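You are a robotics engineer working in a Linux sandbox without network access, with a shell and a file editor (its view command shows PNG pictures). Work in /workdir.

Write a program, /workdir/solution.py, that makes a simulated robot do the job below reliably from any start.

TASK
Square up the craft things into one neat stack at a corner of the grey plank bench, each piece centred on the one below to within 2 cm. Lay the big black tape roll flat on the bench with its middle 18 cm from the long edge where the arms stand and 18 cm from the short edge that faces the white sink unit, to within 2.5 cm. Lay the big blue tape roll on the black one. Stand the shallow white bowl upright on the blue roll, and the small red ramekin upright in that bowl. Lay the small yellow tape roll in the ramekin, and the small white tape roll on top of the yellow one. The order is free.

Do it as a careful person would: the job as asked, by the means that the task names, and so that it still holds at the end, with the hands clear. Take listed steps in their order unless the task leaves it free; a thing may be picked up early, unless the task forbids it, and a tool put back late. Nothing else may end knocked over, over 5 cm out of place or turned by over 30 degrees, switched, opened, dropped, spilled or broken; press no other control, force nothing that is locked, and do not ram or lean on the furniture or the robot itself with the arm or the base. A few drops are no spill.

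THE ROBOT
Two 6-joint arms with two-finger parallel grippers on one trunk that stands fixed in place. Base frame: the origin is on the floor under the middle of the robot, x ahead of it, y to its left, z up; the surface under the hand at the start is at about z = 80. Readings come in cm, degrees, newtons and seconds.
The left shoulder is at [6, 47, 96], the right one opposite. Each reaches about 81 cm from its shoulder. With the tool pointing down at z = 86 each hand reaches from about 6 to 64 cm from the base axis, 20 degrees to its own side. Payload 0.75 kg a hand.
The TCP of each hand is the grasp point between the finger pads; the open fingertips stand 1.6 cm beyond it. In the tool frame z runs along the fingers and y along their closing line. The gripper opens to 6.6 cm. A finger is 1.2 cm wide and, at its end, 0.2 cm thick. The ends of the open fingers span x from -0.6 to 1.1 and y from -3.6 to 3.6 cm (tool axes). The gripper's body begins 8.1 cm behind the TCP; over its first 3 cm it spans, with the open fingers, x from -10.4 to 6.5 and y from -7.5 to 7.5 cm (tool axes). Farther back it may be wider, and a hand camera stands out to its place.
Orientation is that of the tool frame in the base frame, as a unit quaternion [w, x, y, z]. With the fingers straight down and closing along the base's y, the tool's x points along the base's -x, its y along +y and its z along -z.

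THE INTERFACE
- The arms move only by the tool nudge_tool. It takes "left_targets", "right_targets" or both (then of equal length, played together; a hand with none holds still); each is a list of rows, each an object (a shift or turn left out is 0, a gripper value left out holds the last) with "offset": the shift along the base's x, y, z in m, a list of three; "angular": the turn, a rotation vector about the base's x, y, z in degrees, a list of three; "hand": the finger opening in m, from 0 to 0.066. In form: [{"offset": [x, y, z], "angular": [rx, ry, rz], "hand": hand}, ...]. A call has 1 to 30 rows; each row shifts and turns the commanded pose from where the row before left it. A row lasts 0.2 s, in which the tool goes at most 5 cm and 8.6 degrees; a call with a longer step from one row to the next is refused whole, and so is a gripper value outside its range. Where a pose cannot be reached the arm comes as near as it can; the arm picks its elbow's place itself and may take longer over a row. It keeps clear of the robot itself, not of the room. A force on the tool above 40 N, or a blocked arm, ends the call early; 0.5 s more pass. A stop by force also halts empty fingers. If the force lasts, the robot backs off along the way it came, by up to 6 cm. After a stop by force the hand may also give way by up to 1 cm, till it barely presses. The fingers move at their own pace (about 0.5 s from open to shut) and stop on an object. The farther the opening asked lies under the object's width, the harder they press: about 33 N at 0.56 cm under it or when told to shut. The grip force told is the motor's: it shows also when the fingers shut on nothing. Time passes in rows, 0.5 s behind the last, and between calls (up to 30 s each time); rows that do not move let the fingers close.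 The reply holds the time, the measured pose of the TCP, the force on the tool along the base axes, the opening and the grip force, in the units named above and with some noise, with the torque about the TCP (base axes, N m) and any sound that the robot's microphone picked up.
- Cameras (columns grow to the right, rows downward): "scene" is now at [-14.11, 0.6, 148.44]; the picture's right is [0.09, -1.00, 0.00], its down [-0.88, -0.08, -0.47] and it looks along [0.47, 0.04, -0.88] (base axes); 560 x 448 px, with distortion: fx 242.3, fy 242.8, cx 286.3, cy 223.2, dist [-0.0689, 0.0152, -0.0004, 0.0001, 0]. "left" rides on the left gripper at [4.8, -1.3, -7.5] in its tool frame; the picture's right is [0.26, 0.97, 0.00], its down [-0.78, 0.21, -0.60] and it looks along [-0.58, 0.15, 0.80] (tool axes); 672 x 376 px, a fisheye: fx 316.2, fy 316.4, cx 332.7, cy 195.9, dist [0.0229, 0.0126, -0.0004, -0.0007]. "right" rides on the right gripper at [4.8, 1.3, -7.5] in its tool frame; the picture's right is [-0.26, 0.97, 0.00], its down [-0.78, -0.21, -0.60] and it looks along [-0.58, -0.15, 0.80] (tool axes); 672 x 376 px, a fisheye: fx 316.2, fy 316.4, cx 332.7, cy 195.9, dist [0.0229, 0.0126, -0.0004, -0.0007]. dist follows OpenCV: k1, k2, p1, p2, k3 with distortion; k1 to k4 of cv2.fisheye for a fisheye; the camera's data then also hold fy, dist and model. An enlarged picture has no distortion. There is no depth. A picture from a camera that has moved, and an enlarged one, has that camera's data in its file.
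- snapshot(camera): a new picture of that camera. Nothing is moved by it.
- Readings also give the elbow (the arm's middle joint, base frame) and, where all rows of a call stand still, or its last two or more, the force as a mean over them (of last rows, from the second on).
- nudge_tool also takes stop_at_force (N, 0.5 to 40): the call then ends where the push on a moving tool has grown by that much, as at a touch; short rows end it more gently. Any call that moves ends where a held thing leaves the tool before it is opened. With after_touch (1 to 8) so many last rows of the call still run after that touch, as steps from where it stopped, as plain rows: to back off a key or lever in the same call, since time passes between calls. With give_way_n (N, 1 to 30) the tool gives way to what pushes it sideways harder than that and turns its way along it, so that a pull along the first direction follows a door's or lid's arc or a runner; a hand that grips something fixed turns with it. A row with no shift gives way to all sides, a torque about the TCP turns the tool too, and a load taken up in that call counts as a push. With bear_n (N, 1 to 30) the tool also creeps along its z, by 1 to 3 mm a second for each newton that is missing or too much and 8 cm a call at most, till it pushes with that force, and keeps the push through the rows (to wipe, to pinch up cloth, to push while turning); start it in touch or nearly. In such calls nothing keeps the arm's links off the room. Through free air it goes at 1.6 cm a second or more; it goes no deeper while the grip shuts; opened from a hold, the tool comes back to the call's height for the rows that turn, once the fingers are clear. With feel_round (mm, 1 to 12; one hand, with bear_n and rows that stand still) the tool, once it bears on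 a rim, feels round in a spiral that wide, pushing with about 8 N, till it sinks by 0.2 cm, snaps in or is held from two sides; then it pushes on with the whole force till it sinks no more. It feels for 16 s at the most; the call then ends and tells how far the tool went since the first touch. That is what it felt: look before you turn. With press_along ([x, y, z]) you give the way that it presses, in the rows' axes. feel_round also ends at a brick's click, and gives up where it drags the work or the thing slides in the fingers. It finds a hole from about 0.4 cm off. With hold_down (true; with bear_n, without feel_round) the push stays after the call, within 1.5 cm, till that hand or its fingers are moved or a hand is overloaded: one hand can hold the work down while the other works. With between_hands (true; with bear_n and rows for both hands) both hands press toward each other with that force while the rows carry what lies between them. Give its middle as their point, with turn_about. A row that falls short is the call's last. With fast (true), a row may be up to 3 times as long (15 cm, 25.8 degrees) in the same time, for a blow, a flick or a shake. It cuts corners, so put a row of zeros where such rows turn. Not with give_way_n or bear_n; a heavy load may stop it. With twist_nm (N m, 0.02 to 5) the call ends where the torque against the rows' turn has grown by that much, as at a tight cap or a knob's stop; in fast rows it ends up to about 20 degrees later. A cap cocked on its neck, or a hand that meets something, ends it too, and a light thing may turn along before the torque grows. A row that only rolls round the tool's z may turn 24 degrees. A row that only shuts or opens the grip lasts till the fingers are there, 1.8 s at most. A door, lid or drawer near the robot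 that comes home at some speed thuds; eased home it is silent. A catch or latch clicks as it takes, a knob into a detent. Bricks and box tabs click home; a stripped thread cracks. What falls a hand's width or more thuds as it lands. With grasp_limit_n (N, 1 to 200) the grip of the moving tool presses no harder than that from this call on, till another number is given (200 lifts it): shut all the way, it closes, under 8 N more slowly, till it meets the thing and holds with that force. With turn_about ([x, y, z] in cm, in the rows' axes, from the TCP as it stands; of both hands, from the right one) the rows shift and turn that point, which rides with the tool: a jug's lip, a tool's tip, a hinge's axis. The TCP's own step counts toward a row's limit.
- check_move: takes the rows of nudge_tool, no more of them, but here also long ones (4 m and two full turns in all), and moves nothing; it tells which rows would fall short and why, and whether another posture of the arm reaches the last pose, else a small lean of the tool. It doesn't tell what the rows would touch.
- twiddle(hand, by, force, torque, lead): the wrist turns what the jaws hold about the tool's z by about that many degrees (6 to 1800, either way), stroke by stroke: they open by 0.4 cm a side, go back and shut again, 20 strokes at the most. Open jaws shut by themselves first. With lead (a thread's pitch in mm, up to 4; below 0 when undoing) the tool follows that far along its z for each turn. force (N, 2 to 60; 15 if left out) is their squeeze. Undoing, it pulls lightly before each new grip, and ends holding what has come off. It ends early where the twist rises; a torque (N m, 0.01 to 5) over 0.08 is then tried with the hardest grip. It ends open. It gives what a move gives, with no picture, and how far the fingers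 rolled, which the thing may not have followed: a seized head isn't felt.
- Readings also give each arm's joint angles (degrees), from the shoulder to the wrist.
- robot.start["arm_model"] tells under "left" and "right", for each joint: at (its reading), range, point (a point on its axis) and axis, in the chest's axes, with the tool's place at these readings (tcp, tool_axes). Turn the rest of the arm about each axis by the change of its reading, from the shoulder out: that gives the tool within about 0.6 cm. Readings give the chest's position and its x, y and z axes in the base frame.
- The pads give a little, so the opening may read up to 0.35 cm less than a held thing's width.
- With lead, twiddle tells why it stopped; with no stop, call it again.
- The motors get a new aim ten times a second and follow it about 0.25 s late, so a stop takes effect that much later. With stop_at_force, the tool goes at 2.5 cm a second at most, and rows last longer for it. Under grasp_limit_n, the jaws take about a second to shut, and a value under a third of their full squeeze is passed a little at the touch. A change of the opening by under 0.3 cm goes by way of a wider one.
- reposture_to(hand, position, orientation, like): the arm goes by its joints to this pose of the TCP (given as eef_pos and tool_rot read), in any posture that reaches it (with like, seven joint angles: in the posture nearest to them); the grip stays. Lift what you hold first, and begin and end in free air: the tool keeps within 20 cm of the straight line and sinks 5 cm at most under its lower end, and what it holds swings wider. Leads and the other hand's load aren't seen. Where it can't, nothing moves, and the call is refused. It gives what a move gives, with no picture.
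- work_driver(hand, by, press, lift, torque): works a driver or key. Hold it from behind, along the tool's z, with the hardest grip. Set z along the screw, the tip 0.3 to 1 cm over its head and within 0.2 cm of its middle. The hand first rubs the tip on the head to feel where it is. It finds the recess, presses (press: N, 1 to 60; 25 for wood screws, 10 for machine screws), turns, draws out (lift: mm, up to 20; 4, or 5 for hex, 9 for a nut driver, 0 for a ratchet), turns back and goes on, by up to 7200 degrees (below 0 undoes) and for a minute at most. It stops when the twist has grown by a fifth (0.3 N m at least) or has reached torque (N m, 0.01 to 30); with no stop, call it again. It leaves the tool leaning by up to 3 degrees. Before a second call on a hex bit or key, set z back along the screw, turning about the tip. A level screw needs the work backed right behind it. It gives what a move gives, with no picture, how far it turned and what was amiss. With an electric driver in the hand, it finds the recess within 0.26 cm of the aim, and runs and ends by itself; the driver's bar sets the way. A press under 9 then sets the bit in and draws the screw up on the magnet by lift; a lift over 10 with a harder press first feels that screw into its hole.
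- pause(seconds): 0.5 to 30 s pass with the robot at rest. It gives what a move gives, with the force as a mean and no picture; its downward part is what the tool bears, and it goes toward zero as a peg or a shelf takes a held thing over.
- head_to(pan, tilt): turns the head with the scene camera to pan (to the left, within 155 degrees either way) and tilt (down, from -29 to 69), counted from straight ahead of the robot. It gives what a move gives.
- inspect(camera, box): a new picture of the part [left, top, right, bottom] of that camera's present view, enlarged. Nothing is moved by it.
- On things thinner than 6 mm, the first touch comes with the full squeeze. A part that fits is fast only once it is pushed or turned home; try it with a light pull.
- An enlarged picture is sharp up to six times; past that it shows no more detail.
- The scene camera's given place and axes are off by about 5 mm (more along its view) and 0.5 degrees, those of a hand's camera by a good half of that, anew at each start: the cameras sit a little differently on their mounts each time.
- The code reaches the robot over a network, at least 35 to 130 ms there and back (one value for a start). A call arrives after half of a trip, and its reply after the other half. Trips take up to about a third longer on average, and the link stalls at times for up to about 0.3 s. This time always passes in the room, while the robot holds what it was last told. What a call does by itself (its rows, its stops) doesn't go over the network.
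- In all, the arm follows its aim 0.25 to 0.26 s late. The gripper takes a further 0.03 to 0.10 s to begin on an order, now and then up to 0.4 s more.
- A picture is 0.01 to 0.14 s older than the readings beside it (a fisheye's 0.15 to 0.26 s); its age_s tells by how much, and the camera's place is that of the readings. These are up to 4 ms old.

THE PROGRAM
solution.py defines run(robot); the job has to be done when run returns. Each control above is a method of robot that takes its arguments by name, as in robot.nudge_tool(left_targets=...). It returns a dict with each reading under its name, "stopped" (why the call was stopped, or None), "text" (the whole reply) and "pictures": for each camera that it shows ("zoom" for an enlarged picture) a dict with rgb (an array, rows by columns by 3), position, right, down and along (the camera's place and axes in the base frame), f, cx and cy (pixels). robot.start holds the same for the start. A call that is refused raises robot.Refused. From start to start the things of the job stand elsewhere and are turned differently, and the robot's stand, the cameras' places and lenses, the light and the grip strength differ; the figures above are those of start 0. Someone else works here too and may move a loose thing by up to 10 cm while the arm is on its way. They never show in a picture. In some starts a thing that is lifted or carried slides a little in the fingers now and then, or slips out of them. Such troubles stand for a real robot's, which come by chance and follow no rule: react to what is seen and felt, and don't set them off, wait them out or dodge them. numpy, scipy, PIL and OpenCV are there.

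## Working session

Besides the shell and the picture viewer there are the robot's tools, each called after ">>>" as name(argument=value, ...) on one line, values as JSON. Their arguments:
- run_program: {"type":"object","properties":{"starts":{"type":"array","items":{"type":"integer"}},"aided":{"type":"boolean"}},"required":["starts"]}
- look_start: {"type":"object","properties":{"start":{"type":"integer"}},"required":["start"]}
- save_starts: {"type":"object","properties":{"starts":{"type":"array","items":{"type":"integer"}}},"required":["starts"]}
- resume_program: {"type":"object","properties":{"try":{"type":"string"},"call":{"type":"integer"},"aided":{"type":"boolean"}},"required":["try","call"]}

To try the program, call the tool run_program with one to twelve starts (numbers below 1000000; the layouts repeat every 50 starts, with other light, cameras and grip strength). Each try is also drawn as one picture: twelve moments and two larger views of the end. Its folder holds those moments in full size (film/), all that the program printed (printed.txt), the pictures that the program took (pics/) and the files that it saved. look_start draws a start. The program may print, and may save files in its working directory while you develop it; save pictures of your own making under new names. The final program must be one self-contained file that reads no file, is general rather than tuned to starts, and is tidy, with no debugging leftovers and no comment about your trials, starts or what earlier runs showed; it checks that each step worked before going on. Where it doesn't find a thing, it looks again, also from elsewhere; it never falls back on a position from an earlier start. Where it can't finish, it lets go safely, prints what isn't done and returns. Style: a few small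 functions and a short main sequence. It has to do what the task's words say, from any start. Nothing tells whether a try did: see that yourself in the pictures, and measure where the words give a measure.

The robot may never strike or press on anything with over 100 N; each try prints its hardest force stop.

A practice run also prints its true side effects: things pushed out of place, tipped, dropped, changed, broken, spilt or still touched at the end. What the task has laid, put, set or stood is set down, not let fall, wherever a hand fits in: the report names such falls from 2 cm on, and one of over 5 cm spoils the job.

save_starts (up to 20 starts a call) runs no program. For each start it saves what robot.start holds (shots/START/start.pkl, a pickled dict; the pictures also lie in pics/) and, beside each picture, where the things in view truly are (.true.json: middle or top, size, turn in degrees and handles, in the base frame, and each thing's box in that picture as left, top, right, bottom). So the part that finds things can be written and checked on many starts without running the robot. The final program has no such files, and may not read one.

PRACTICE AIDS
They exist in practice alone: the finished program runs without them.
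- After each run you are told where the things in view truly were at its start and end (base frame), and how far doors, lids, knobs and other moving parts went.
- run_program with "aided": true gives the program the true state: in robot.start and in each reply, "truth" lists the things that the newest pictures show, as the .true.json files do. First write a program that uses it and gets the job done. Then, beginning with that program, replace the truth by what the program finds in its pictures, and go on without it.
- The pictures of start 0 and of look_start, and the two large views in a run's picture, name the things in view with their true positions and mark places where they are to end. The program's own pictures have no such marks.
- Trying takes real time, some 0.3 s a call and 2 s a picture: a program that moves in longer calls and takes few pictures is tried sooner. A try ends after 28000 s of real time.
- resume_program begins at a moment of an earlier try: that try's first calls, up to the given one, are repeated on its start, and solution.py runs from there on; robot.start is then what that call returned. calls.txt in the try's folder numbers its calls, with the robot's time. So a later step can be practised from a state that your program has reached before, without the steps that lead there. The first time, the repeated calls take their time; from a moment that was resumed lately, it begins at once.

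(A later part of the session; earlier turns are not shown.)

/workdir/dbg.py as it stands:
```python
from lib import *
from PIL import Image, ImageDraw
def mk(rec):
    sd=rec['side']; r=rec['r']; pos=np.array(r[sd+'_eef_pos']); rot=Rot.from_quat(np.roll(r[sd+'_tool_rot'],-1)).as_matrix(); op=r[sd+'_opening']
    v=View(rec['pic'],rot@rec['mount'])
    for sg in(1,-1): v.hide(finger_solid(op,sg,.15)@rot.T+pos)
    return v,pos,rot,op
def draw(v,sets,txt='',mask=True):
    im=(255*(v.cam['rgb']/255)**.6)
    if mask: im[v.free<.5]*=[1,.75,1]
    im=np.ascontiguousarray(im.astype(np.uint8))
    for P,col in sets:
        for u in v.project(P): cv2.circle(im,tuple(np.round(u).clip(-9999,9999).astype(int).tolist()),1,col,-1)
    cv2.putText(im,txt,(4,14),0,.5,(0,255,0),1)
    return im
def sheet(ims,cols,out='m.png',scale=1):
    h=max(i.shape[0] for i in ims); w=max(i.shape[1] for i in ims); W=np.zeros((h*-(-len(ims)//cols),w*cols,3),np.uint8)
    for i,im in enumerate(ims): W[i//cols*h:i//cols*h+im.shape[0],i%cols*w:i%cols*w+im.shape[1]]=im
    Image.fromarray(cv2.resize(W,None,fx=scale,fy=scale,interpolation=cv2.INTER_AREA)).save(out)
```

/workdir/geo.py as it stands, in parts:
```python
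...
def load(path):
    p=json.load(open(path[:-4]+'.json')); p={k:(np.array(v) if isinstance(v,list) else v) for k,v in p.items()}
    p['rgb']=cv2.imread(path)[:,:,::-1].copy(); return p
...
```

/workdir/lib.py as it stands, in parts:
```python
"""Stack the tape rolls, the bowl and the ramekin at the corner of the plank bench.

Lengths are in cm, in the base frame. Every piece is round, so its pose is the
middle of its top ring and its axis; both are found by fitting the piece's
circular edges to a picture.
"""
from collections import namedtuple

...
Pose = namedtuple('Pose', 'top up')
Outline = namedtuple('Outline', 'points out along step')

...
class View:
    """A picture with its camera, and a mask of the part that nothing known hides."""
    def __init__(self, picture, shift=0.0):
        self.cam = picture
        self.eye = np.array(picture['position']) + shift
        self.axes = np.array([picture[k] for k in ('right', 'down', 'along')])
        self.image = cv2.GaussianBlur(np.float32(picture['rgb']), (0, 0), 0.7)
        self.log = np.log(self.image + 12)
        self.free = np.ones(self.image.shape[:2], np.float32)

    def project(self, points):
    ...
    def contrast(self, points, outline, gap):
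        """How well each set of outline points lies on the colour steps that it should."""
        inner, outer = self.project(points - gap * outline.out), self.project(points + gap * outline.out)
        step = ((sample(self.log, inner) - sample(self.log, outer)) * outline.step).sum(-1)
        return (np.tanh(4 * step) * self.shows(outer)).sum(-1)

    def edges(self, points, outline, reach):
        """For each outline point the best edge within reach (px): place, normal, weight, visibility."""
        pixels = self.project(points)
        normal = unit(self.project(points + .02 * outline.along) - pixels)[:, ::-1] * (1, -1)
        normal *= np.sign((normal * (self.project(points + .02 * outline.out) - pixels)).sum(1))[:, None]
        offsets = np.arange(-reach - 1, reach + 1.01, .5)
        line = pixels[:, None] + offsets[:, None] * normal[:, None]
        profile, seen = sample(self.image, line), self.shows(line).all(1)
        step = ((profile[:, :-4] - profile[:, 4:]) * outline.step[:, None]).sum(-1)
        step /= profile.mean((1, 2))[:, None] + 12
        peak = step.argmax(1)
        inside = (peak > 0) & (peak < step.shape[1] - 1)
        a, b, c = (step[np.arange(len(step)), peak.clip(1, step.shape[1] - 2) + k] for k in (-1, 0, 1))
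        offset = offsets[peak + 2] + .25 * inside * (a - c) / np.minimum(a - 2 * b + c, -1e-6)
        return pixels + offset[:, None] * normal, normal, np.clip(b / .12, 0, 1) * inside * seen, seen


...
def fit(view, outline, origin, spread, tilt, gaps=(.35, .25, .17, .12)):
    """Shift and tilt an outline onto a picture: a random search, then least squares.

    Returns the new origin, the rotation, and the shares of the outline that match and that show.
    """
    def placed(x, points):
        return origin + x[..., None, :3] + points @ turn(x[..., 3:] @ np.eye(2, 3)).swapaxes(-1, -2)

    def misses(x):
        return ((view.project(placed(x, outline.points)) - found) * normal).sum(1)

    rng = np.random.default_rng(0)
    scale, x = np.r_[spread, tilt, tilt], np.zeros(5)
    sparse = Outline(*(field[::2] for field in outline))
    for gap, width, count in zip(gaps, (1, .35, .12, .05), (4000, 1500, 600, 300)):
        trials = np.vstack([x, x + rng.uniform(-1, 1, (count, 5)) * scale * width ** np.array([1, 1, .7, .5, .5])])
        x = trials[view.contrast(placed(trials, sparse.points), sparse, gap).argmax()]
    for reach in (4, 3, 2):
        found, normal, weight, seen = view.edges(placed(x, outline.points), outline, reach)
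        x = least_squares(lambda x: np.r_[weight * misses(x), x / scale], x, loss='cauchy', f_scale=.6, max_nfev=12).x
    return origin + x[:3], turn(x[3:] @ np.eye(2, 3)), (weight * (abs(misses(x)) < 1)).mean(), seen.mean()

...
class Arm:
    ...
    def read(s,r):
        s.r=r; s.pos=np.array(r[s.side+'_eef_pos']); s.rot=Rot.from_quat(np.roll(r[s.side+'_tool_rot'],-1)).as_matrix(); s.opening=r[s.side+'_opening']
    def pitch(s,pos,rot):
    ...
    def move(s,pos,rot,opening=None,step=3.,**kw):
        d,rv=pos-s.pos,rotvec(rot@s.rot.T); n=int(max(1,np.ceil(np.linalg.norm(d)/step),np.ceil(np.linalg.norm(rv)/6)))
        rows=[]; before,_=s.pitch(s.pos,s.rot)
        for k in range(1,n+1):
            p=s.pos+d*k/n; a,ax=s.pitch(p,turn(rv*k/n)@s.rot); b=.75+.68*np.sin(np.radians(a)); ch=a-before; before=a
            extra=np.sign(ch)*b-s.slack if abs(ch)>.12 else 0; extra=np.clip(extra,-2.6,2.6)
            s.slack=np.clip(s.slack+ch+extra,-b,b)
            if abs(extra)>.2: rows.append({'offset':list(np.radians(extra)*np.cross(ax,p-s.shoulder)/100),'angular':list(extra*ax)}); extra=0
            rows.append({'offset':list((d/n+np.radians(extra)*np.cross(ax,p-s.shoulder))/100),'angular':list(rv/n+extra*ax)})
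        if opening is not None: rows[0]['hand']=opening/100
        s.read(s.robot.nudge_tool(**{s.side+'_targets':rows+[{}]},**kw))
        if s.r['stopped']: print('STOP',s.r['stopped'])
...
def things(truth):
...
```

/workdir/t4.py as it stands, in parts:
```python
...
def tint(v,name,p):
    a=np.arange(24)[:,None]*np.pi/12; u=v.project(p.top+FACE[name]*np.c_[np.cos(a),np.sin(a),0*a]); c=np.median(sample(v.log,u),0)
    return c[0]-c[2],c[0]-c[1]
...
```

View /workdir/m.png

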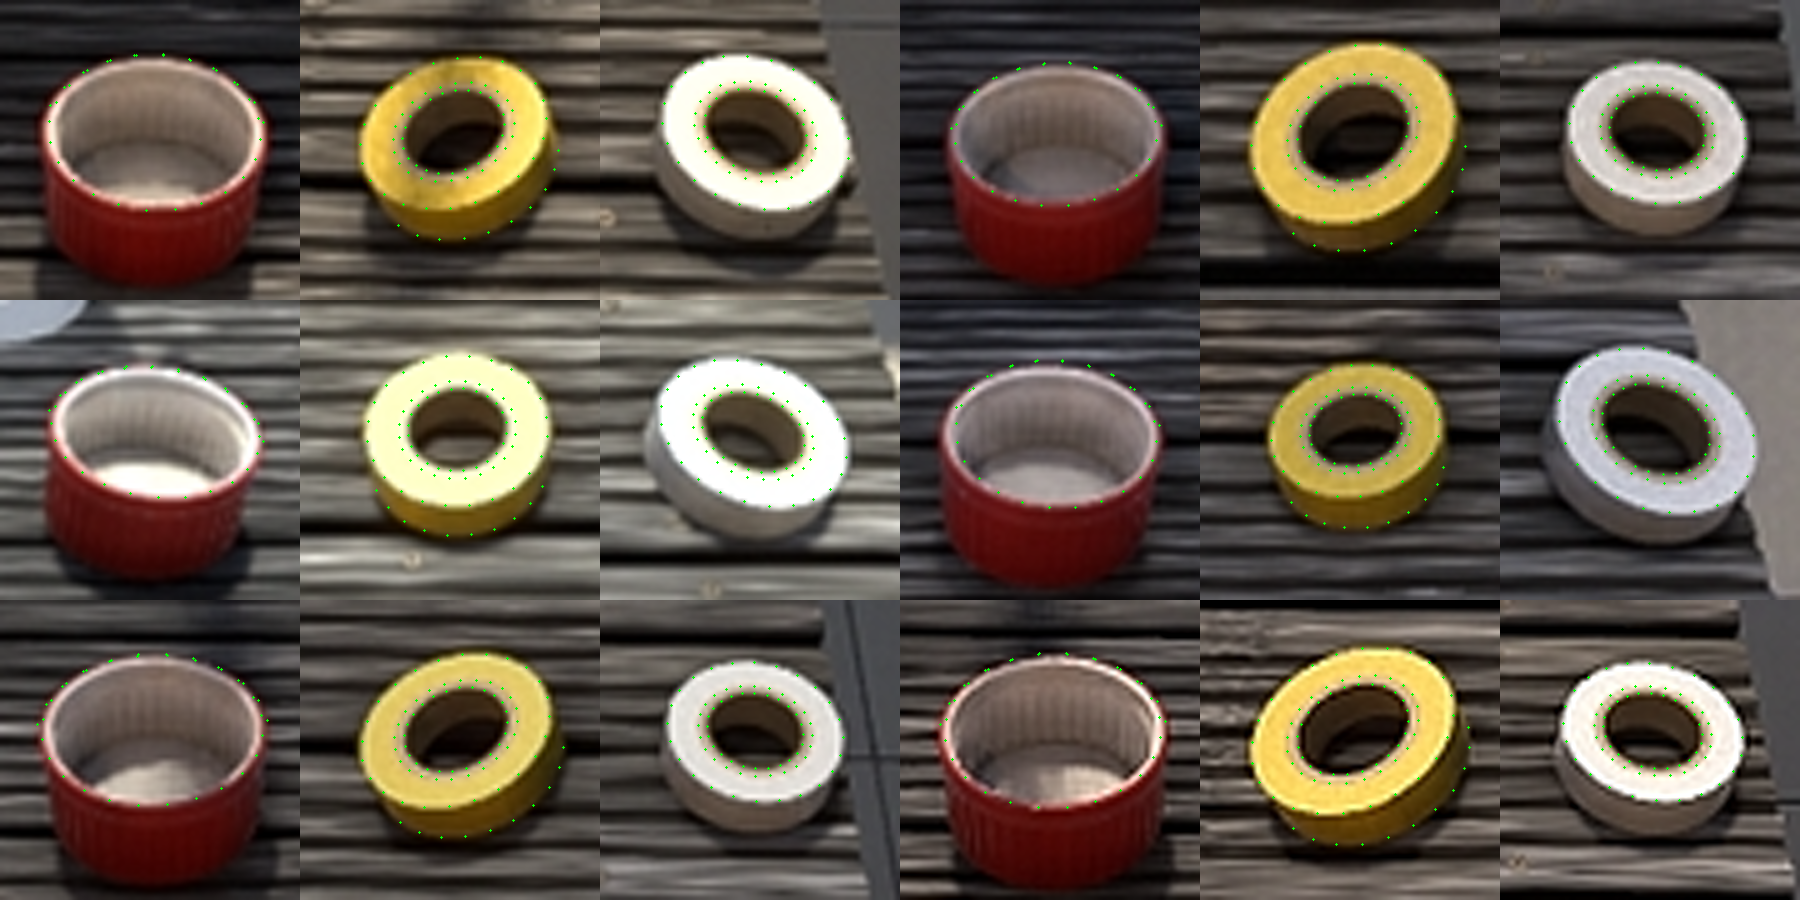

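```bash
cd /workdir; ls runs/011_start0/film; python3 -c "
from PIL import Image
im=Image.open('runs/011_start0/film.png'); print(im.size)
import glob
for f in sorted(glob.glob('runs/011_start0/film/*'))[:3]: print(f,Image.open(f).size)"
```

```text
00_0s.png
01_14s.png
02_24s.png
03_40s.png
04_64s.png
05_75s.png
06_93s.png
07_104s.png
08_123s.png
09_146s.png
10_162s.png
11_191s.png
(1280, 1000)
runs/011_start0/film/00_0s.png (640, 400)
runs/011_start0/film/01_14s.png (640, 400)
runs/011_start0/film/02_24s.png (640, 400)
```

View /workdir/runs/011_start0/film.png

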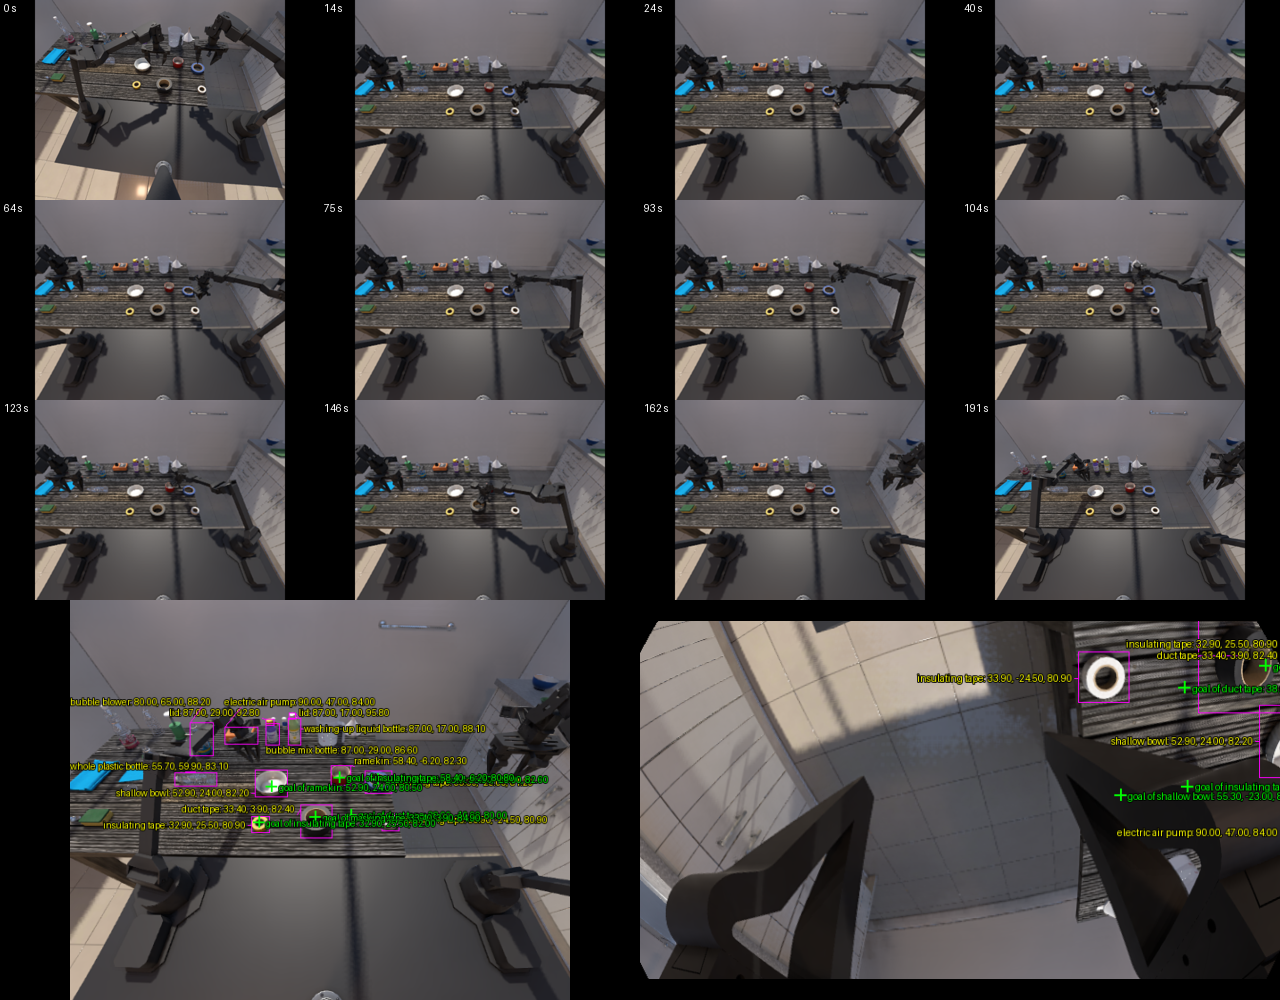

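```bash
cd /workdir; cat > t7.py <<'EOF'
from dbg import *
import json,geo,glob
def over(v,pos,rot,sc):
    u=v.project(pos+[0,0,8]).astype(int); h=int(280/sc)
    big=cv2.copyMakeBorder(v.cam['rgb'],300,300,300,300,0)[300+u[1]-h:300+u[1]+h,300+u[0]-h:300+u[0]+h]
    im=cv2.resize(big,None,fx=sc,fy=sc,interpolation=cv2.INTER_CUBIC); im=(255*(im/255)**.55).astype(np.uint8)
    f=lambda P:((v.project(np.array(P)@rot.T+pos)-u+h+.5)*sc).astype(np.int32)
    for z in(-8.1,-11.1): cv2.polylines(im,[f([(x,y,z) for x,y in((-10.4,-7.5),(6.5,-7.5),(6.5,7.5),(-10.4,7.5))])],True,(0,255,0) if z>-9 else (255,255,0))
    cv2.polylines(im,[f([(0,0,1.6),(0,0,-20)])],False,(255,0,0))
    return im
ims=[]
d=pickle.load(open('runs/012_start100/log.pkl','rb'))
for k in(2,3):
    _,pos,rot,_=mk(d[k]); ims.append(over(View(d[0]['pic']),pos,rot,4))
L=pickle.load(open('runs/011_start0/log.pkl','rb'))
for i,r in enumerate(L):
    if r['tag'] in('held blue','held bowl','held black','held ramekin'):
        _,pos,rot,_=mk(r); ims.append(over(View(L[i+1]['pic']),pos,rot,1))
sheet(ims,3)
EOF
python3 t7.py
```

```text
(no output)
```

View /workdir/m.png

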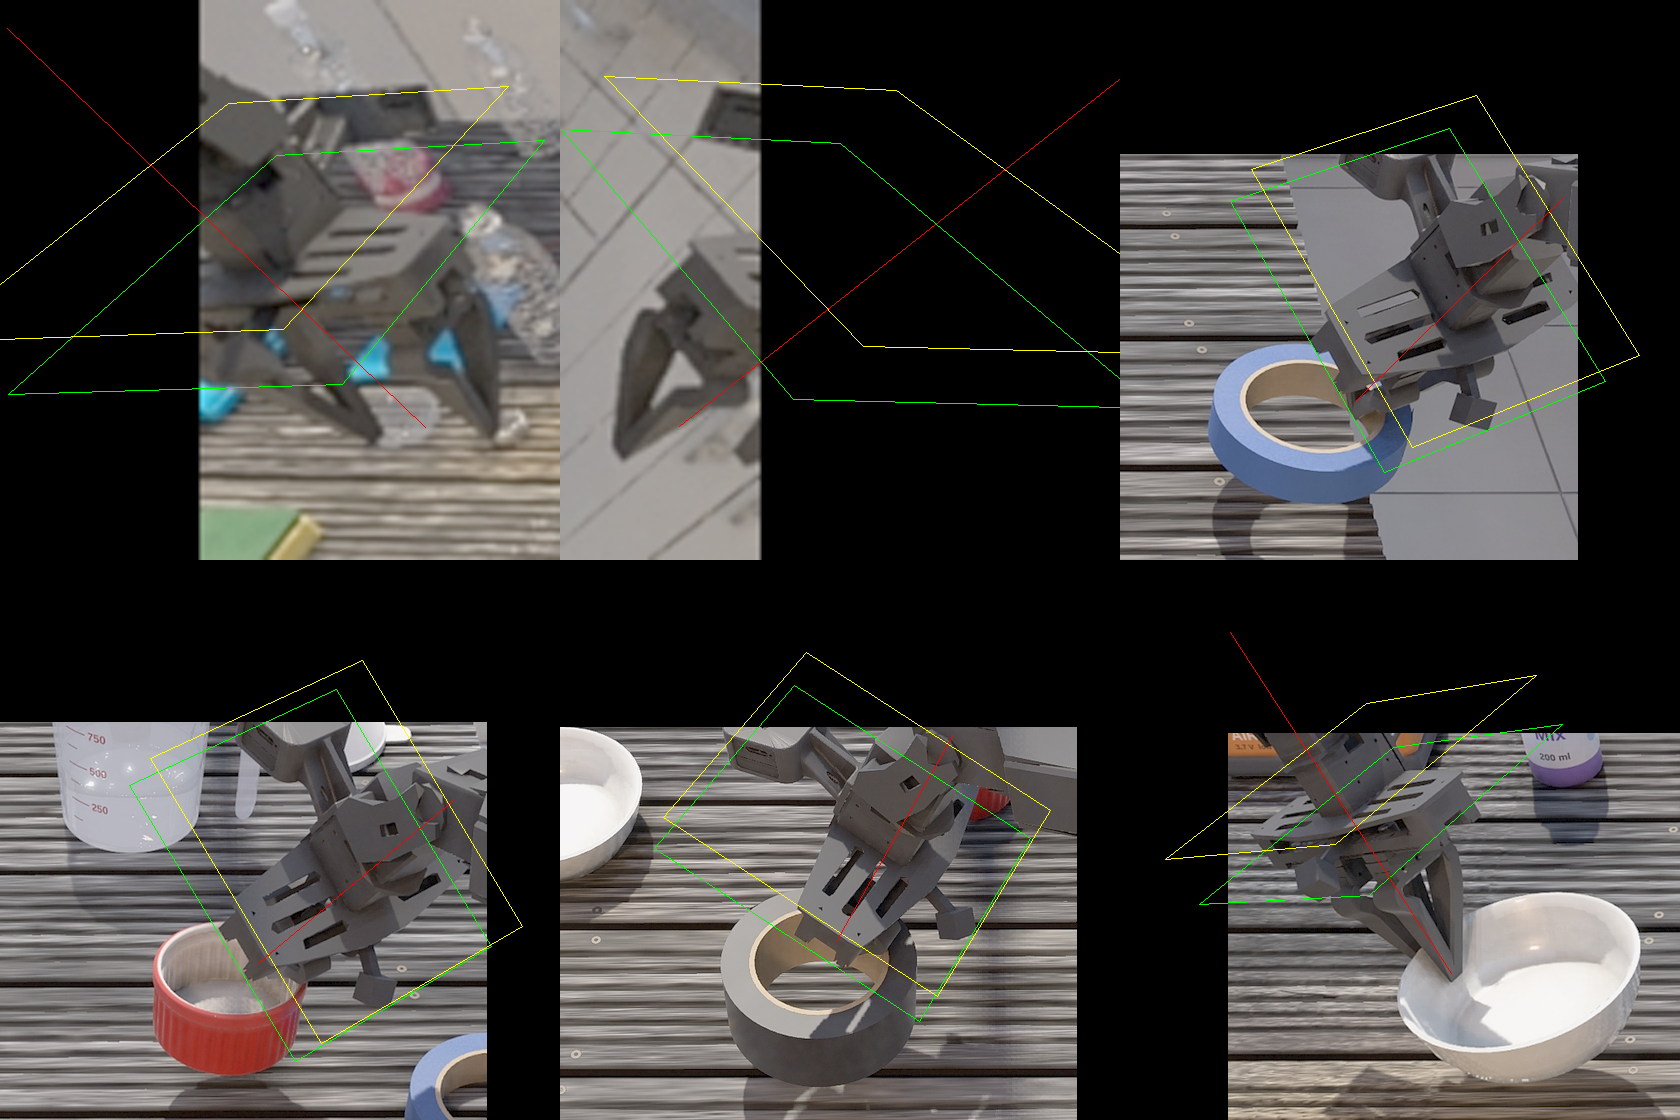

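```bash
cd /workdir; cat > src/p1.py <<'EOF'
"""Stack the tape rolls, the bowl and the ramekin at the corner of the plank bench.

Lengths are in cm and angles in degrees. Every piece is round, so its pose is the
middle of its top and its axis; both come from fitting its circular edges to a
picture. All places are kept in the scene camera's frame, and an arm is tied to
that frame afresh by a close look before each grasp and each release.
"""
from collections import namedtuple

import cv2
import numpy as np
from scipy.ndimage import uniform_filter1d
from scipy.optimize import least_squares
from scipy.spatial.transform import Rotation as Rot

UP = np.array([0.0, 0.0, 1.0])
BENCH_Z = 80.0
CORNER_TO_GOAL = np.array([18.0, 18.0, 0.0])
LIGHT, DARK = (.33, .34, .33), (-.33, -.34, -.33)

Pose = namedtuple('Pose', 'top up')
Outline = namedtuple('Outline', 'points out along step')
Plan = namedtuple('Plan', 'cost arm grip pick_yaw place_yaw')

# seat: how far over its foot the next piece rests. tint: range of log(red / blue) on its side.
# edges: radius, depth under the top, colour inside minus outside, half that shows (1 near, -1 far, 0 both).
Piece = namedtuple('Piece', 'radius height seat tint edges')
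PIECES = {
    'black roll': Piece(5.72, 4.8, 4.8, (-.2, .4), [(4.07, 0, (1.2, .3, -.9), 0), (3.78, 0, DARK, 0),
                                                    (5.72, 0, LIGHT, 1)]),
    'blue roll': Piece(5.6, 2.5, 2.5, (-9, -.2), [(4.07, 0, (1, 0, -1), 0), (3.8, 0, DARK, 0),
                                                  (5.6, 0, (-.4, .2, .9), 0), (5.6, 2.5, (-1, 0, 1), 1)]),
    'bowl': Piece(6.95, 4.3, 0.5, (-.3, .5), [(6.95, .05, LIGHT, 0)]),
    'ramekin': Piece(4.42, 4.6, 0.8, (.5, 9), [(4.25, 0, (-.5, .7, .5), 0), (4.45, .25, (1.5, -1, -.5), -1)]),
    'yellow roll': Piece(3.1, 1.9, 1.9, (.55, 9), [(3.1, 0, (.5, .5, 0), 0), (2.02, 0, (0, -1.5, .8), 0),
                                                   (3.1, 1.9, (.5, .5, -1), 1)]),
    'white roll': Piece(3.1, 1.9, 1.9, (-.3, .55), [(3.1, 0, LIGHT, 0), (2.02, 0, (.3, -.3, -1), 0)]),
}
ORDER = list(PIECES)

# The big pieces are pinched by the wall; the small rolls are held by spreading the fingers in their core,
# so that they fit into the ramekin. wall, depth: where the pads go. lean: the wall's slope.
# loose, tight: the openings asked. held: the range of the opening with the piece in hand.
Hold = namedtuple('Hold', 'wall depth lean loose tight held')
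HOLDS = {
    'black roll': Hold(4.75, 2.2, 0, 4.2, 0, (1.3, 2.6)),
    'blue roll': Hold(4.7, 1.0, 0, 4.0, 0, (1.2, 2.5)),
    'bowl': Hold(6.25, 1.5, 17, 3.4, 0, (.15, 1.3)),
    'ramekin': Hold(4.15, 1.5, 0, 2.4, 0, (.2, 1.3)),
    'yellow roll': Hold(0, .6, 0, 0, 3.6, (.4, 2.8)),
    'white roll': Hold(0, .6, 0, 0, 3.6, (.4, 2.8)),
}

DOWN = np.diag([-1.0, 1.0, -1.0])
PAD = np.array([.42, 0, .8])
UPPER_ARM, FOREARM, WRIST, REACH = 30.6, 30.0, 19.97, 59.8
SIDES, TILTS, YAWS = np.array([-1, 1]), np.arange(0, 46, 5), np.arange(-90, 91, 15)


class Mishap(Exception):
    """A step did not work out; the bench has to be looked over again."""


# ---------------------------------------------------------------- geometry

def unit(v):
    return v / (np.linalg.norm(v, axis=-1, keepdims=True) + 1e-12)


def apart(a, b):
    """Distance seen from above."""
    return np.linalg.norm((a - b)[..., :2], axis=-1)


def turn(rotvecs):
    rotvecs = np.asarray(rotvecs, float)
    return Rot.from_rotvec(rotvecs.reshape(-1, 3), degrees=True).as_matrix().reshape(*rotvecs.shape, 3)


def rotvec(matrix):
    return Rot.from_matrix(matrix).as_rotvec(degrees=True)


def angle(a, b):
    return np.degrees(np.arccos(np.clip((a * b).sum(-1), -1, 1)))


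def align(a, b):
    """The smallest rotation that takes direction a to direction b."""
    return turn(unit(np.cross(a, b)) * angle(a, b))


def circle(up, count):
    """Unit vectors all round an axis."""
    phase = np.arange(count)[:, None] * 2 * np.pi / count
    first = unit(np.cross((.1, 1, .2), up))
    return np.cos(phase) * first + np.sin(phase) * np.cross(up, first)


def grid(xs, ys, z):
    return np.stack(np.broadcast_arrays(xs[:, None], ys, z), -1)


def standing(name, foot):
    return Pose(foot + PIECES[name].height * UP, UP)


def seat_of(name, pose):
    """Where the foot of the next piece belongs."""
    return pose.top - (PIECES[name].height - PIECES[name].seat) * UP


# ---------------------------------------------------------------- pictures

def sample(image, pixels):
    flat = pixels.reshape(-1, 2).astype(np.float32)
    padded = np.vstack([flat, np.zeros((-len(flat) % 1024, 2), np.float32)]).reshape(-1, 1024, 2)
    values = cv2.remap(image, padded, None, cv2.INTER_LINEAR).reshape(-1, *image.shape[2:])
    return values[:len(flat)].reshape(*pixels.shape[:-1], *image.shape[2:])


class View:
    """A picture with its camera, and a mask of the part that the fingers leave free."""

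    def __init__(self, picture, eye, twist=np.eye(3)):
        self.cam, self.eye = picture, eye
        self.axes = np.array([picture[k] for k in ('right', 'down', 'along')]) @ twist.T
        self.image = cv2.GaussianBlur(np.float32(picture['rgb']), (0, 0), 0.7)
        self.log = np.log(self.image + 12)
        self.free = np.ones(self.image.shape[:2], np.float32)

    def project(self, points):
        local = (points - self.eye) @ self.axes.T
        radius = np.hypot(local[..., 0], local[..., 1]) + 1e-9
        if self.cam.get('model') == 'fisheye':
            ideal = np.arctan2(radius, local[..., 2])
        else:
            ideal = radius / np.maximum(local[..., 2], 1e-3)
        k1, k2 = self.cam.get('dist', (0, 0))[:2]
        scale = ideal * (1 + ideal ** 2 * (k1 + k2 * ideal ** 2)) / radius
        focal = self.cam['f'], self.cam.get('fy', self.cam['f'])
        return local[..., :2] * scale[..., None] * focal + (self.cam['cx'], self.cam['cy'])

    def shows(self, pixels):
        return sample(self.free, pixels) > .99

    def hide(self, sections):
        """Mask a solid, given as a row of cross-sections."""
        share = np.linspace(0, 1, 7)[:, None, None]
        for near, far in zip(sections, sections[1:]):
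            slices = self.project(near + share * (far - near)).clip(-3000, 3000).astype(np.int32)
            for pair in zip(slices, slices[1:]):
                cv2.fillConvexPoly(self.free, cv2.convexHull(np.vstack(pair)), 0)

    def contrast(self, points, outline, gap):
        """How well each set of outline points lies on the colour steps that it should."""
        inner, outer = self.project(points - gap * outline.out), self.project(points + gap * outline.out)
        step = ((sample(self.log, inner) - sample(self.log, outer)) * outline.step).sum(-1)
        return (np.tanh(4 * step) * self.shows(outer) * self.shows(inner)).sum(-1)

    def edges(self, points, outline, reach):
        """For each outline point the best edge within reach (px): place, normal, weight, visibility."""
        pixels = self.project(points)
        normal = unit(self.project(points + .02 * outline.along) - pixels)[:, ::-1] * (1, -1)
        normal *= np.sign((normal * (self.project(points + .02 * outline.out) - pixels)).sum(1))[:, None]
        offsets = np.arange(-reach - 1, reach + 1.01, .5)
        line = pixels[:, None] + offsets[:, None] * normal[:, None]
        profile, seen = sample(self.image, line), self.shows(line).all(1)
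        step = ((profile[:, :-4] - profile[:, 4:]) * outline.step[:, None]).sum(-1)
        step /= profile.mean((1, 2))[:, None] + 12
        peak = step.argmax(1)
        inside = (peak > 0) & (peak < step.shape[1] - 1)
        a, b, c = (step[np.arange(len(step)), peak.clip(1, step.shape[1] - 2) + k] for k in (-1, 0, 1))
        offset = offsets[peak + 2] + .25 * inside * (a - c) / np.minimum(a - 2 * b + c, -1e-6)
        return pixels + offset[:, None] * normal, normal, np.clip(b / .12, 0, 1) * inside * seen, seen


def piece_outline(name, pose, eye, count=48):
    """The edges of a piece that show from eye."""
    out, rows = circle(pose.up, count), []
    for radius, depth, step, half in PIECES[name].edges:
        points = pose.top + radius * out - depth * pose.up
        ring = np.stack([points, out, np.cross(pose.up, out), np.tile(step, (count, 1))])
        rows.append(ring[:, half * (unit(eye - points) * out).sum(1) > .08] if half else ring)
    return Outline(*np.hstack(rows))


def finger_outline(pos, rot, opening):
    """The edges of both fingers that the hand's camera sees."""
    back, across = np.linspace(.15, 4.6, 20)[:, None], np.linspace(.1, .7, 10)[:, None]
    rows = []
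    for start, along, out, run in (((-.1, 0, 1.62), (-.36, .1, -1), (-1, -.5, .2), back),
                                   ((.89, .2, 1.62), (.2, .447, -1), (.7, .7, .3), back),
                                   ((0, 0, 1.62), (1, 0, 0), (0, -.5, 1), across)):
        line = np.stack(np.broadcast_arrays(np.add(start, (0, opening / 2, 0)) + run * along, out, along))
        rows += [line, line * (1, -1, 1)]
    points, out, along = np.hstack(rows) @ rot.T
    return Outline(points + pos, out, along, np.tile(DARK, (len(points), 1)))


def fit(view, outline, centre, spread, tilt, gaps=(.35, .25, .17, .12)):
    """Shift and tilt an outline onto a picture: a random search, then least squares.

    Returns the new centre, the rotation about it, and the shares of the outline that match and that show.
    """
    def rotation(x):
        return turn(x[..., 3:] @ np.eye(2, 3))

    def placed(x, points):
        return centre + x[..., None, :3] + (points - centre) @ rotation(x).swapaxes(-1, -2)

    def misses(x):
        return ((view.project(placed(x, outline.points)) - found) * normal).sum(1)

    rng = np.random.default_rng(0)
    scale, x = np.r_[spread, tilt, tilt], np.zeros(5)
    sparse = Outline(*(field[::2] for field in outline))
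    for gap, width, count in zip(gaps, (1, .35, .12, .05), (4000, 1500, 600, 300)):
        trials = np.vstack([x, x + rng.uniform(-1, 1, (count, 5)) * scale * width ** np.array([1, 1, .7, .5, .5])])
        x = trials[view.contrast(placed(trials, sparse.points), sparse, gap).argmax()]
    for reach in (4, 3, 2):
        found, normal, weight, seen = view.edges(placed(x, outline.points), outline, reach)
        x = least_squares(lambda x: np.r_[weight * misses(x), x / scale], x, loss='cauchy', f_scale=.6, max_nfev=12).x
    return centre + x[:3], rotation(x), (weight * (abs(misses(x)) < 1)).mean(), seen.mean()


def locate(view, guesses, spread, tilt, share=.5):
    """Fit pieces (name: pose) to a picture as one body. Returns the pose of the last, or None."""
    outline = Outline(*np.hstack([piece_outline(name, pose, view.eye) for name, pose in guesses.items()]))
    guess = list(guesses.values())[-1]
    top, rotation, match, seen = fit(view, outline, guess.top, spread, tilt)
    return Pose(top, rotation @ guess.up) if match > max(.2, share * seen) else None


def has_colour(view, name, pose):
    piece, out = PIECES[name], circle(pose.up, 36)
    near = out[np.argsort(out @ (view.eye - pose.top))[-12:]]
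    side = np.median(sample(view.log, view.project(pose.top + piece.radius * near - .7 * pose.up)), 0)
    return piece.tint[0] < side[0] - side[2] < piece.tint[1]


def candidates(view, name, tops):
    """The few places among tops where the piece's outline fits the picture best."""
    middle = tops.mean(0)
    outline = piece_outline(name, Pose(middle, UP), view.eye, 20)
    score = np.hstack([view.contrast(part[:, None] - middle + outline.points, outline, .25)
                       for part in np.array_split(tops, 20)]) / len(outline.points)
    for _ in range(3):
        if score.max() > .25:
            best = tops[score.argmax()]
            score[apart(tops, best) < 4] = -1
            yield Pose(best, UP)


def find_corner(view):
    """The near right corner of the bench: where the grain of the planks ends, both ways."""
    xs, ys = np.arange(8, 70, .2), np.arange(-65, 35, .2)
    pixels = view.project(grid(xs, ys, BENCH_Z))
    shade = sample(view.log, pixels).mean(-1)
    ridges = abs(shade - uniform_filter1d(shade, 7, 0)) * view.shows(pixels)
    grain = np.minimum(uniform_filter1d(ridges, 5, 0) / np.percentile(ridges, 75), 1) - .55
    beyond = grain[::-1, ::-1].cumsum(0).cumsum(1)[::-1, ::-1]
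    i, j = np.unravel_index(beyond.argmax(), beyond.shape)
    if not (5 < i < len(xs) - 100 and 18 < j < len(ys) - 100 and grain[i:i + 100, j:j + 100].mean() > .1):
        return None
    across = np.median(shade[:, j + 10:j + 170], axis=1)
    i = max(range(i - 2, i + 18), key=lambda k: across[k:k + 4].mean() - across[k - 4:k].mean())
    along = grain[i + 10:i + 170].mean(0)
    j = max(range(j - 10, j + 11), key=lambda k: along[k:k + 8].mean() - along[k - 8:k].mean())
    return np.array([xs[i] - .1, ys[j] - .1, BENCH_Z])

EOF
cat > src/p2.py <<'EOF'

# ---------------------------------------------------------------- arms

class Arm:
    """One arm. pos and rot are its readings, corrected by shift and twist into the scene camera's frame."""

    def __init__(self, robot, side):
        self.robot, self.side, self.sign = robot, side, 1 if side == 'left' else -1
        self.shift, self.twist, self.slack = np.zeros(3), np.eye(3), 0.0
        self.reading, self.load, self.mount = robot.start, None, np.zeros(3)
        self.find_mount(robot.start['pictures'][side])

    @property
    def shoulder(self):
        return np.array([6, 47 * self.sign, 96]) + self.shift

    @property
    def pos(self):
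        return self.reading[self.side + '_eef_pos'] + self.shift

    @property
    def rot(self):
        return self.twist @ Rot.from_quat(np.roll(self.reading[self.side + '_tool_rot'], -1)).as_matrix()

    @property
    def opening(self):
        return self.reading[self.side + '_opening']

    def holds(self):
        return self.load is not None and HOLDS[self.load].held[0] < self.opening < HOLDS[self.load].held[1]

    def find_mount(self, picture):
        """Learn how far the hand's camera sits from its given place, from where it sees the fingers."""
        view = View(picture, picture['position'] + self.shift)
        outline = finger_outline(self.pos, self.rot, self.opening)
        tcp, _, match, _ = fit(view, outline, self.pos, (.8, .8, .9), .001, (.1, .07, .05, .04))
        if match > .45:
            self.mount = (self.pos - tcp) @ self.rot

    def view(self):
        picture = self.robot.snapshot(camera=self.side)['pictures'][self.side]
        lever = self.twist @ (picture['position'] + self.shift - self.pos)
        view = View(picture, self.pos + lever + self.rot @ self.mount, self.twist)
        finger = np.array([[(x, y + self.opening / 2, z) for x in xs for y in (-.2, thick)] for z, xs, thick in
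                           ((1.75, (-.25, 1.1), .35), (-3, (-1.9, 2), 2.4), (-5.6, (-2.6, 3.3), 2.6))])
        for mirror in (1, -1):
            view.hide(self.pos + finger * (1, mirror, 1) @ self.rot.T)
        return view

    def register(self, believed, true):
        """Correct the readings, so that what the arm believes to be at one pose is at the other."""
        twist = align(believed.up, true.up)
        self.shift = self.shift + true.top - self.pos - twist @ (believed.top - self.pos)
        self.twist = twist @ self.twist

    def elbow(self, wrist):
        line = wrist - self.shoulder
        span = np.linalg.norm(line, axis=-1, keepdims=True)
        run = (span ** 2 + UPPER_ARM ** 2 - FOREARM ** 2) / (2 * span)
        rise = np.sqrt(np.maximum(UPPER_ARM ** 2 - run ** 2, 0))
        return self.shoulder + run * unit(line) + rise * unit(np.cross(line, np.cross(UP, line)))

    def body(self, pos, rot, opening):
        """Balls (centres, radii) that fill the hand and the forearm, for any number of poses."""
        fingers = [(x, side * (opening / 2 + y), z, radius) for side in (-1, 1) for x, y, z, radius in
                   ((.4, .2, 1.1, .55), (.3, .5, -.6, 1), (.1, 1, -3, 1.7), (.5, 1.2, -5.6, 2.5))]
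        rail = [(0, y, -9.8, 2.6) for y in (-6, -3, 0, 3, 6)]
        rest = [(5.4, -1.5 * self.sign, -8.2, 1.4), (-9, 0, -12.3, 3.4), (0, 0, -14, 3.8), (0, 0, -WRIST, 4)]
        balls = np.array(fingers + rail + rest)
        centres = pos[..., None, :] + balls[:, :3] @ rot.swapaxes(-1, -2)
        wrist = centres[..., -1:, :]
        forearm = wrist + (self.elbow(wrist) - wrist) * np.array([[.2], [.4], [.6]])
        return np.concatenate([centres, forearm], -2), np.r_[balls[:, 3], 3.2, 3.2, 3.2]

    def pitch(self, pos, rot):
        """The shoulder's pitch from upright at a pose, and its axis."""
        upper = unit(self.elbow(pos - WRIST * rot[:, 2]) - self.shoulder)
        axis = unit(np.cross(UP, pos - WRIST * rot[:, 2] - self.shoulder))
        return np.degrees(np.arctan2(np.cross(UP, upper) @ axis, upper[2])), axis

    def rows(self, waypoints):
        """Short rows through the waypoints. Where the shoulder turns back, an extra row takes up its play."""
        pos, rot = self.pos, self.rot
        for to_pos, to_rot in waypoints:
            shift, spin = to_pos - pos, rotvec(to_rot @ rot.T)
            count = int(max(np.linalg.norm(shift) / 3.2, np.linalg.norm(spin) / 7)) + 1
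            for _ in range(count):
                before, axis = self.pitch(pos, rot)
                pos, rot = pos + shift / count, turn(spin / count) @ rot
                change = self.pitch(pos, rot)[0] - before
                play = .75 + .68 * np.sin(np.radians(max(before - 11.3, 0)))
                extra = np.clip(np.sign(change) * play - self.slack, -2.6, 2.6) * (abs(change) > .12)
                if abs(extra) > .15:
                    self.slack += extra
                    yield np.radians(extra) * np.cross(axis, pos - self.shoulder), extra * axis
                self.slack = np.clip(self.slack + change, -play, play)
                yield shift / count, spin / count

    def send(self, rows):
        self.reading = self.robot.nudge_tool(**{self.side + '_targets': rows + [{}]})
        if self.load and not self.holds():
            raise Mishap(f'the {self.load} left the fingers')
        return not self.reading['stopped']

    def follow(self, waypoints):
        """Move through (pos, rot) waypoints. Returns False if something stopped the arm."""
        rows = [{'offset': list(shift / 100), 'angular': list(spin)} for shift, spin in self.rows(waypoints)]
        return all(self.send(rows[k:k + 29]) for k in range(0, len(rows), 29))

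    def settle(self, pos, rot, within=.2):
        """Go straight to a pose, correcting until the readings are there."""
        for _ in range(4):
            if np.linalg.norm(pos - self.pos) < within and np.linalg.norm(rotvec(rot @ self.rot.T)) < 1.5:
                break
            if not self.follow([(pos, rot)]):
                return False
        return True

    def grip(self, opening):
        self.send([{'hand': opening / 100}, {}])

    def headroom(self, pos, rot, poses):
        """How far each pose has to be raised for the hand and its load to pass over the pieces."""
        centres, radii = self.body(pos, rot, self.opening)
        if self.load:
            piece, held = PIECES[self.load], poses[self.load]
            foot = held.top - piece.height * held.up + piece.radius * circle(held.up, 12)
            foot = pos[..., None, :] + (foot - self.pos) @ self.rot @ rot.swapaxes(-1, -2)
            centres, radii = np.concatenate([centres, foot], -2), np.r_[radii, np.zeros(12)]
        ground = np.full(centres.shape[:-1], BENCH_Z)
        for name, pose in poses.items():
            if name != self.load:
                over = apart(centres, pose.top) < PIECES[name].radius + radii + 2.5
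                ground = np.maximum(ground, over * summit(name, pose))
        return np.maximum((ground + 2 + radii - centres[..., 2]).max(-1), 0)

    def travel(self, pos, rot, poses):
        """Go to above a pose, as low as the pieces on the way allow."""
        share = np.linspace(0, 1, int(apart(pos, self.pos) / 2.5) + 3)[:, None]
        line, rots = self.pos + share * (pos - self.pos), turn(share * rotvec(rot @ self.rot.T)) @ self.rot
        lift = self.headroom(line, rots, poses)
        away = np.maximum(apart(line[:, None], line) - 2.5, 0)
        line += (np.where(lift > 0, lift - away, 0).max(1)).clip(0)[:, None] * UP
        wrist = line - WRIST * rots[:, :, 2] - self.shoulder
        excess = apart(wrist, 0) - np.sqrt((REACH + .3) ** 2 - wrist[:, 2] ** 2)
        line -= excess.clip(0)[:, None] * unit(wrist * (1, 1, 0))
        if not self.follow(zip(line, rots)):
            raise Mishap(f'the {self.side} arm was stopped on its way')


def summit(name, pose):
    """The height of a piece's highest point."""
    return pose.top[2] + PIECES[name].radius * np.hypot(*pose.up[:2])


# ---------------------------------------------------------------- planning

def grasp_pose(name, pose, side, tilt, yaw):
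    """Tool poses that hold a piece: at one side of it, tilted outward for reach, heading along yaw."""
    hold = HOLDS[name]
    side, tilt, yaw = (value[..., None] for value in np.broadcast_arrays(side, tilt, yaw))
    frame = align(UP, pose.up) @ turn(yaw * UP)
    rot = frame @ turn(side * (-hold.lean, 0, 0)) @ turn(tilt * (0, -1, 0)) @ DOWN
    return pose.top + side * hold.wall * frame[..., 1] - hold.depth * pose.up - rot @ PAD, rot


def grasp_costs(arm, name, pose, poses):
    """For each side and tilt, the cost of the best heading at which the arm holds the piece there, and that heading."""
    yaws = np.degrees(np.arctan2(*(pose.top - arm.shoulder)[1::-1])) + YAWS
    pos, rot = grasp_pose(name, pose, SIDES[:, None, None], TILTS[:, None], yaws)
    wrist = pos - WRIST * rot[..., 2]
    span = np.maximum(*(np.linalg.norm(wrist + lift * UP - arm.shoulder, axis=-1) for lift in (0, 6)))
    bend = angle(unit(wrist - arm.elbow(wrist)), rot[..., 2])
    centres, radii = arm.body(pos, rot, HOLDS[name].loose)
    room = (centres[..., 2] - radii - BENCH_Z)[..., radii > 1].min(-1) + 1
    for other, place in poses.items():
        if other != name and apart(place.top, pose.top) > 4:
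            outside = np.stack([apart(centres, place.top) - PIECES[other].radius,
                                centres[..., 2] - summit(other, place)]).clip(0)
            room = np.minimum(room, (np.hypot(*outside) - radii).min(-1))
    hidden = 1 - unit((pos - pose.top)[..., :2]) @ unit(pose.top[:2] + (13, 0))
    cost = ((span - 55).clip(0) ** 2 / 6 + (3 - room).clip(0) ** 2 + (YAWS / 60) ** 2
            + ((TILTS[:, None] / 25) ** 2 + .7 * hidden if HOLDS[name].wall else (TILTS[:, None] / 9) ** 2))
    cost[(span > REACH) | (room < .7) | (bend < 15) | (bend > 118)] = np.inf
    return cost.min(-1), yaws[cost.argmin(-1)]


def plan_move(arms, name, start, end, poses):
    """The best way for one arm to take a piece from one pose to another."""
    plans = []
    for arm in arms:
        (pick, pick_yaw), (place, place_yaw) = (grasp_costs(arm, name, pose, poses) for pose in (start, end))
        best = np.unravel_index((pick + place).argmin(), pick.shape)
        plans.append(Plan((pick + place)[best], arm, (SIDES[best[0]], TILTS[best[1]]), pick_yaw[best], place_yaw[best]))
    return min(plans, key=lambda plan: plan.cost)


def finished_stack(goal, names):
    poses, foot = {}, goal
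    for name in names:
        poses[name] = standing(name, foot)
        foot = seat_of(name, poses[name])
    return poses


def plan_stopover(arms, name, poses, goal):
    """The best free spot to set a piece down at, such that it can go on to the stack from there when its turn comes.

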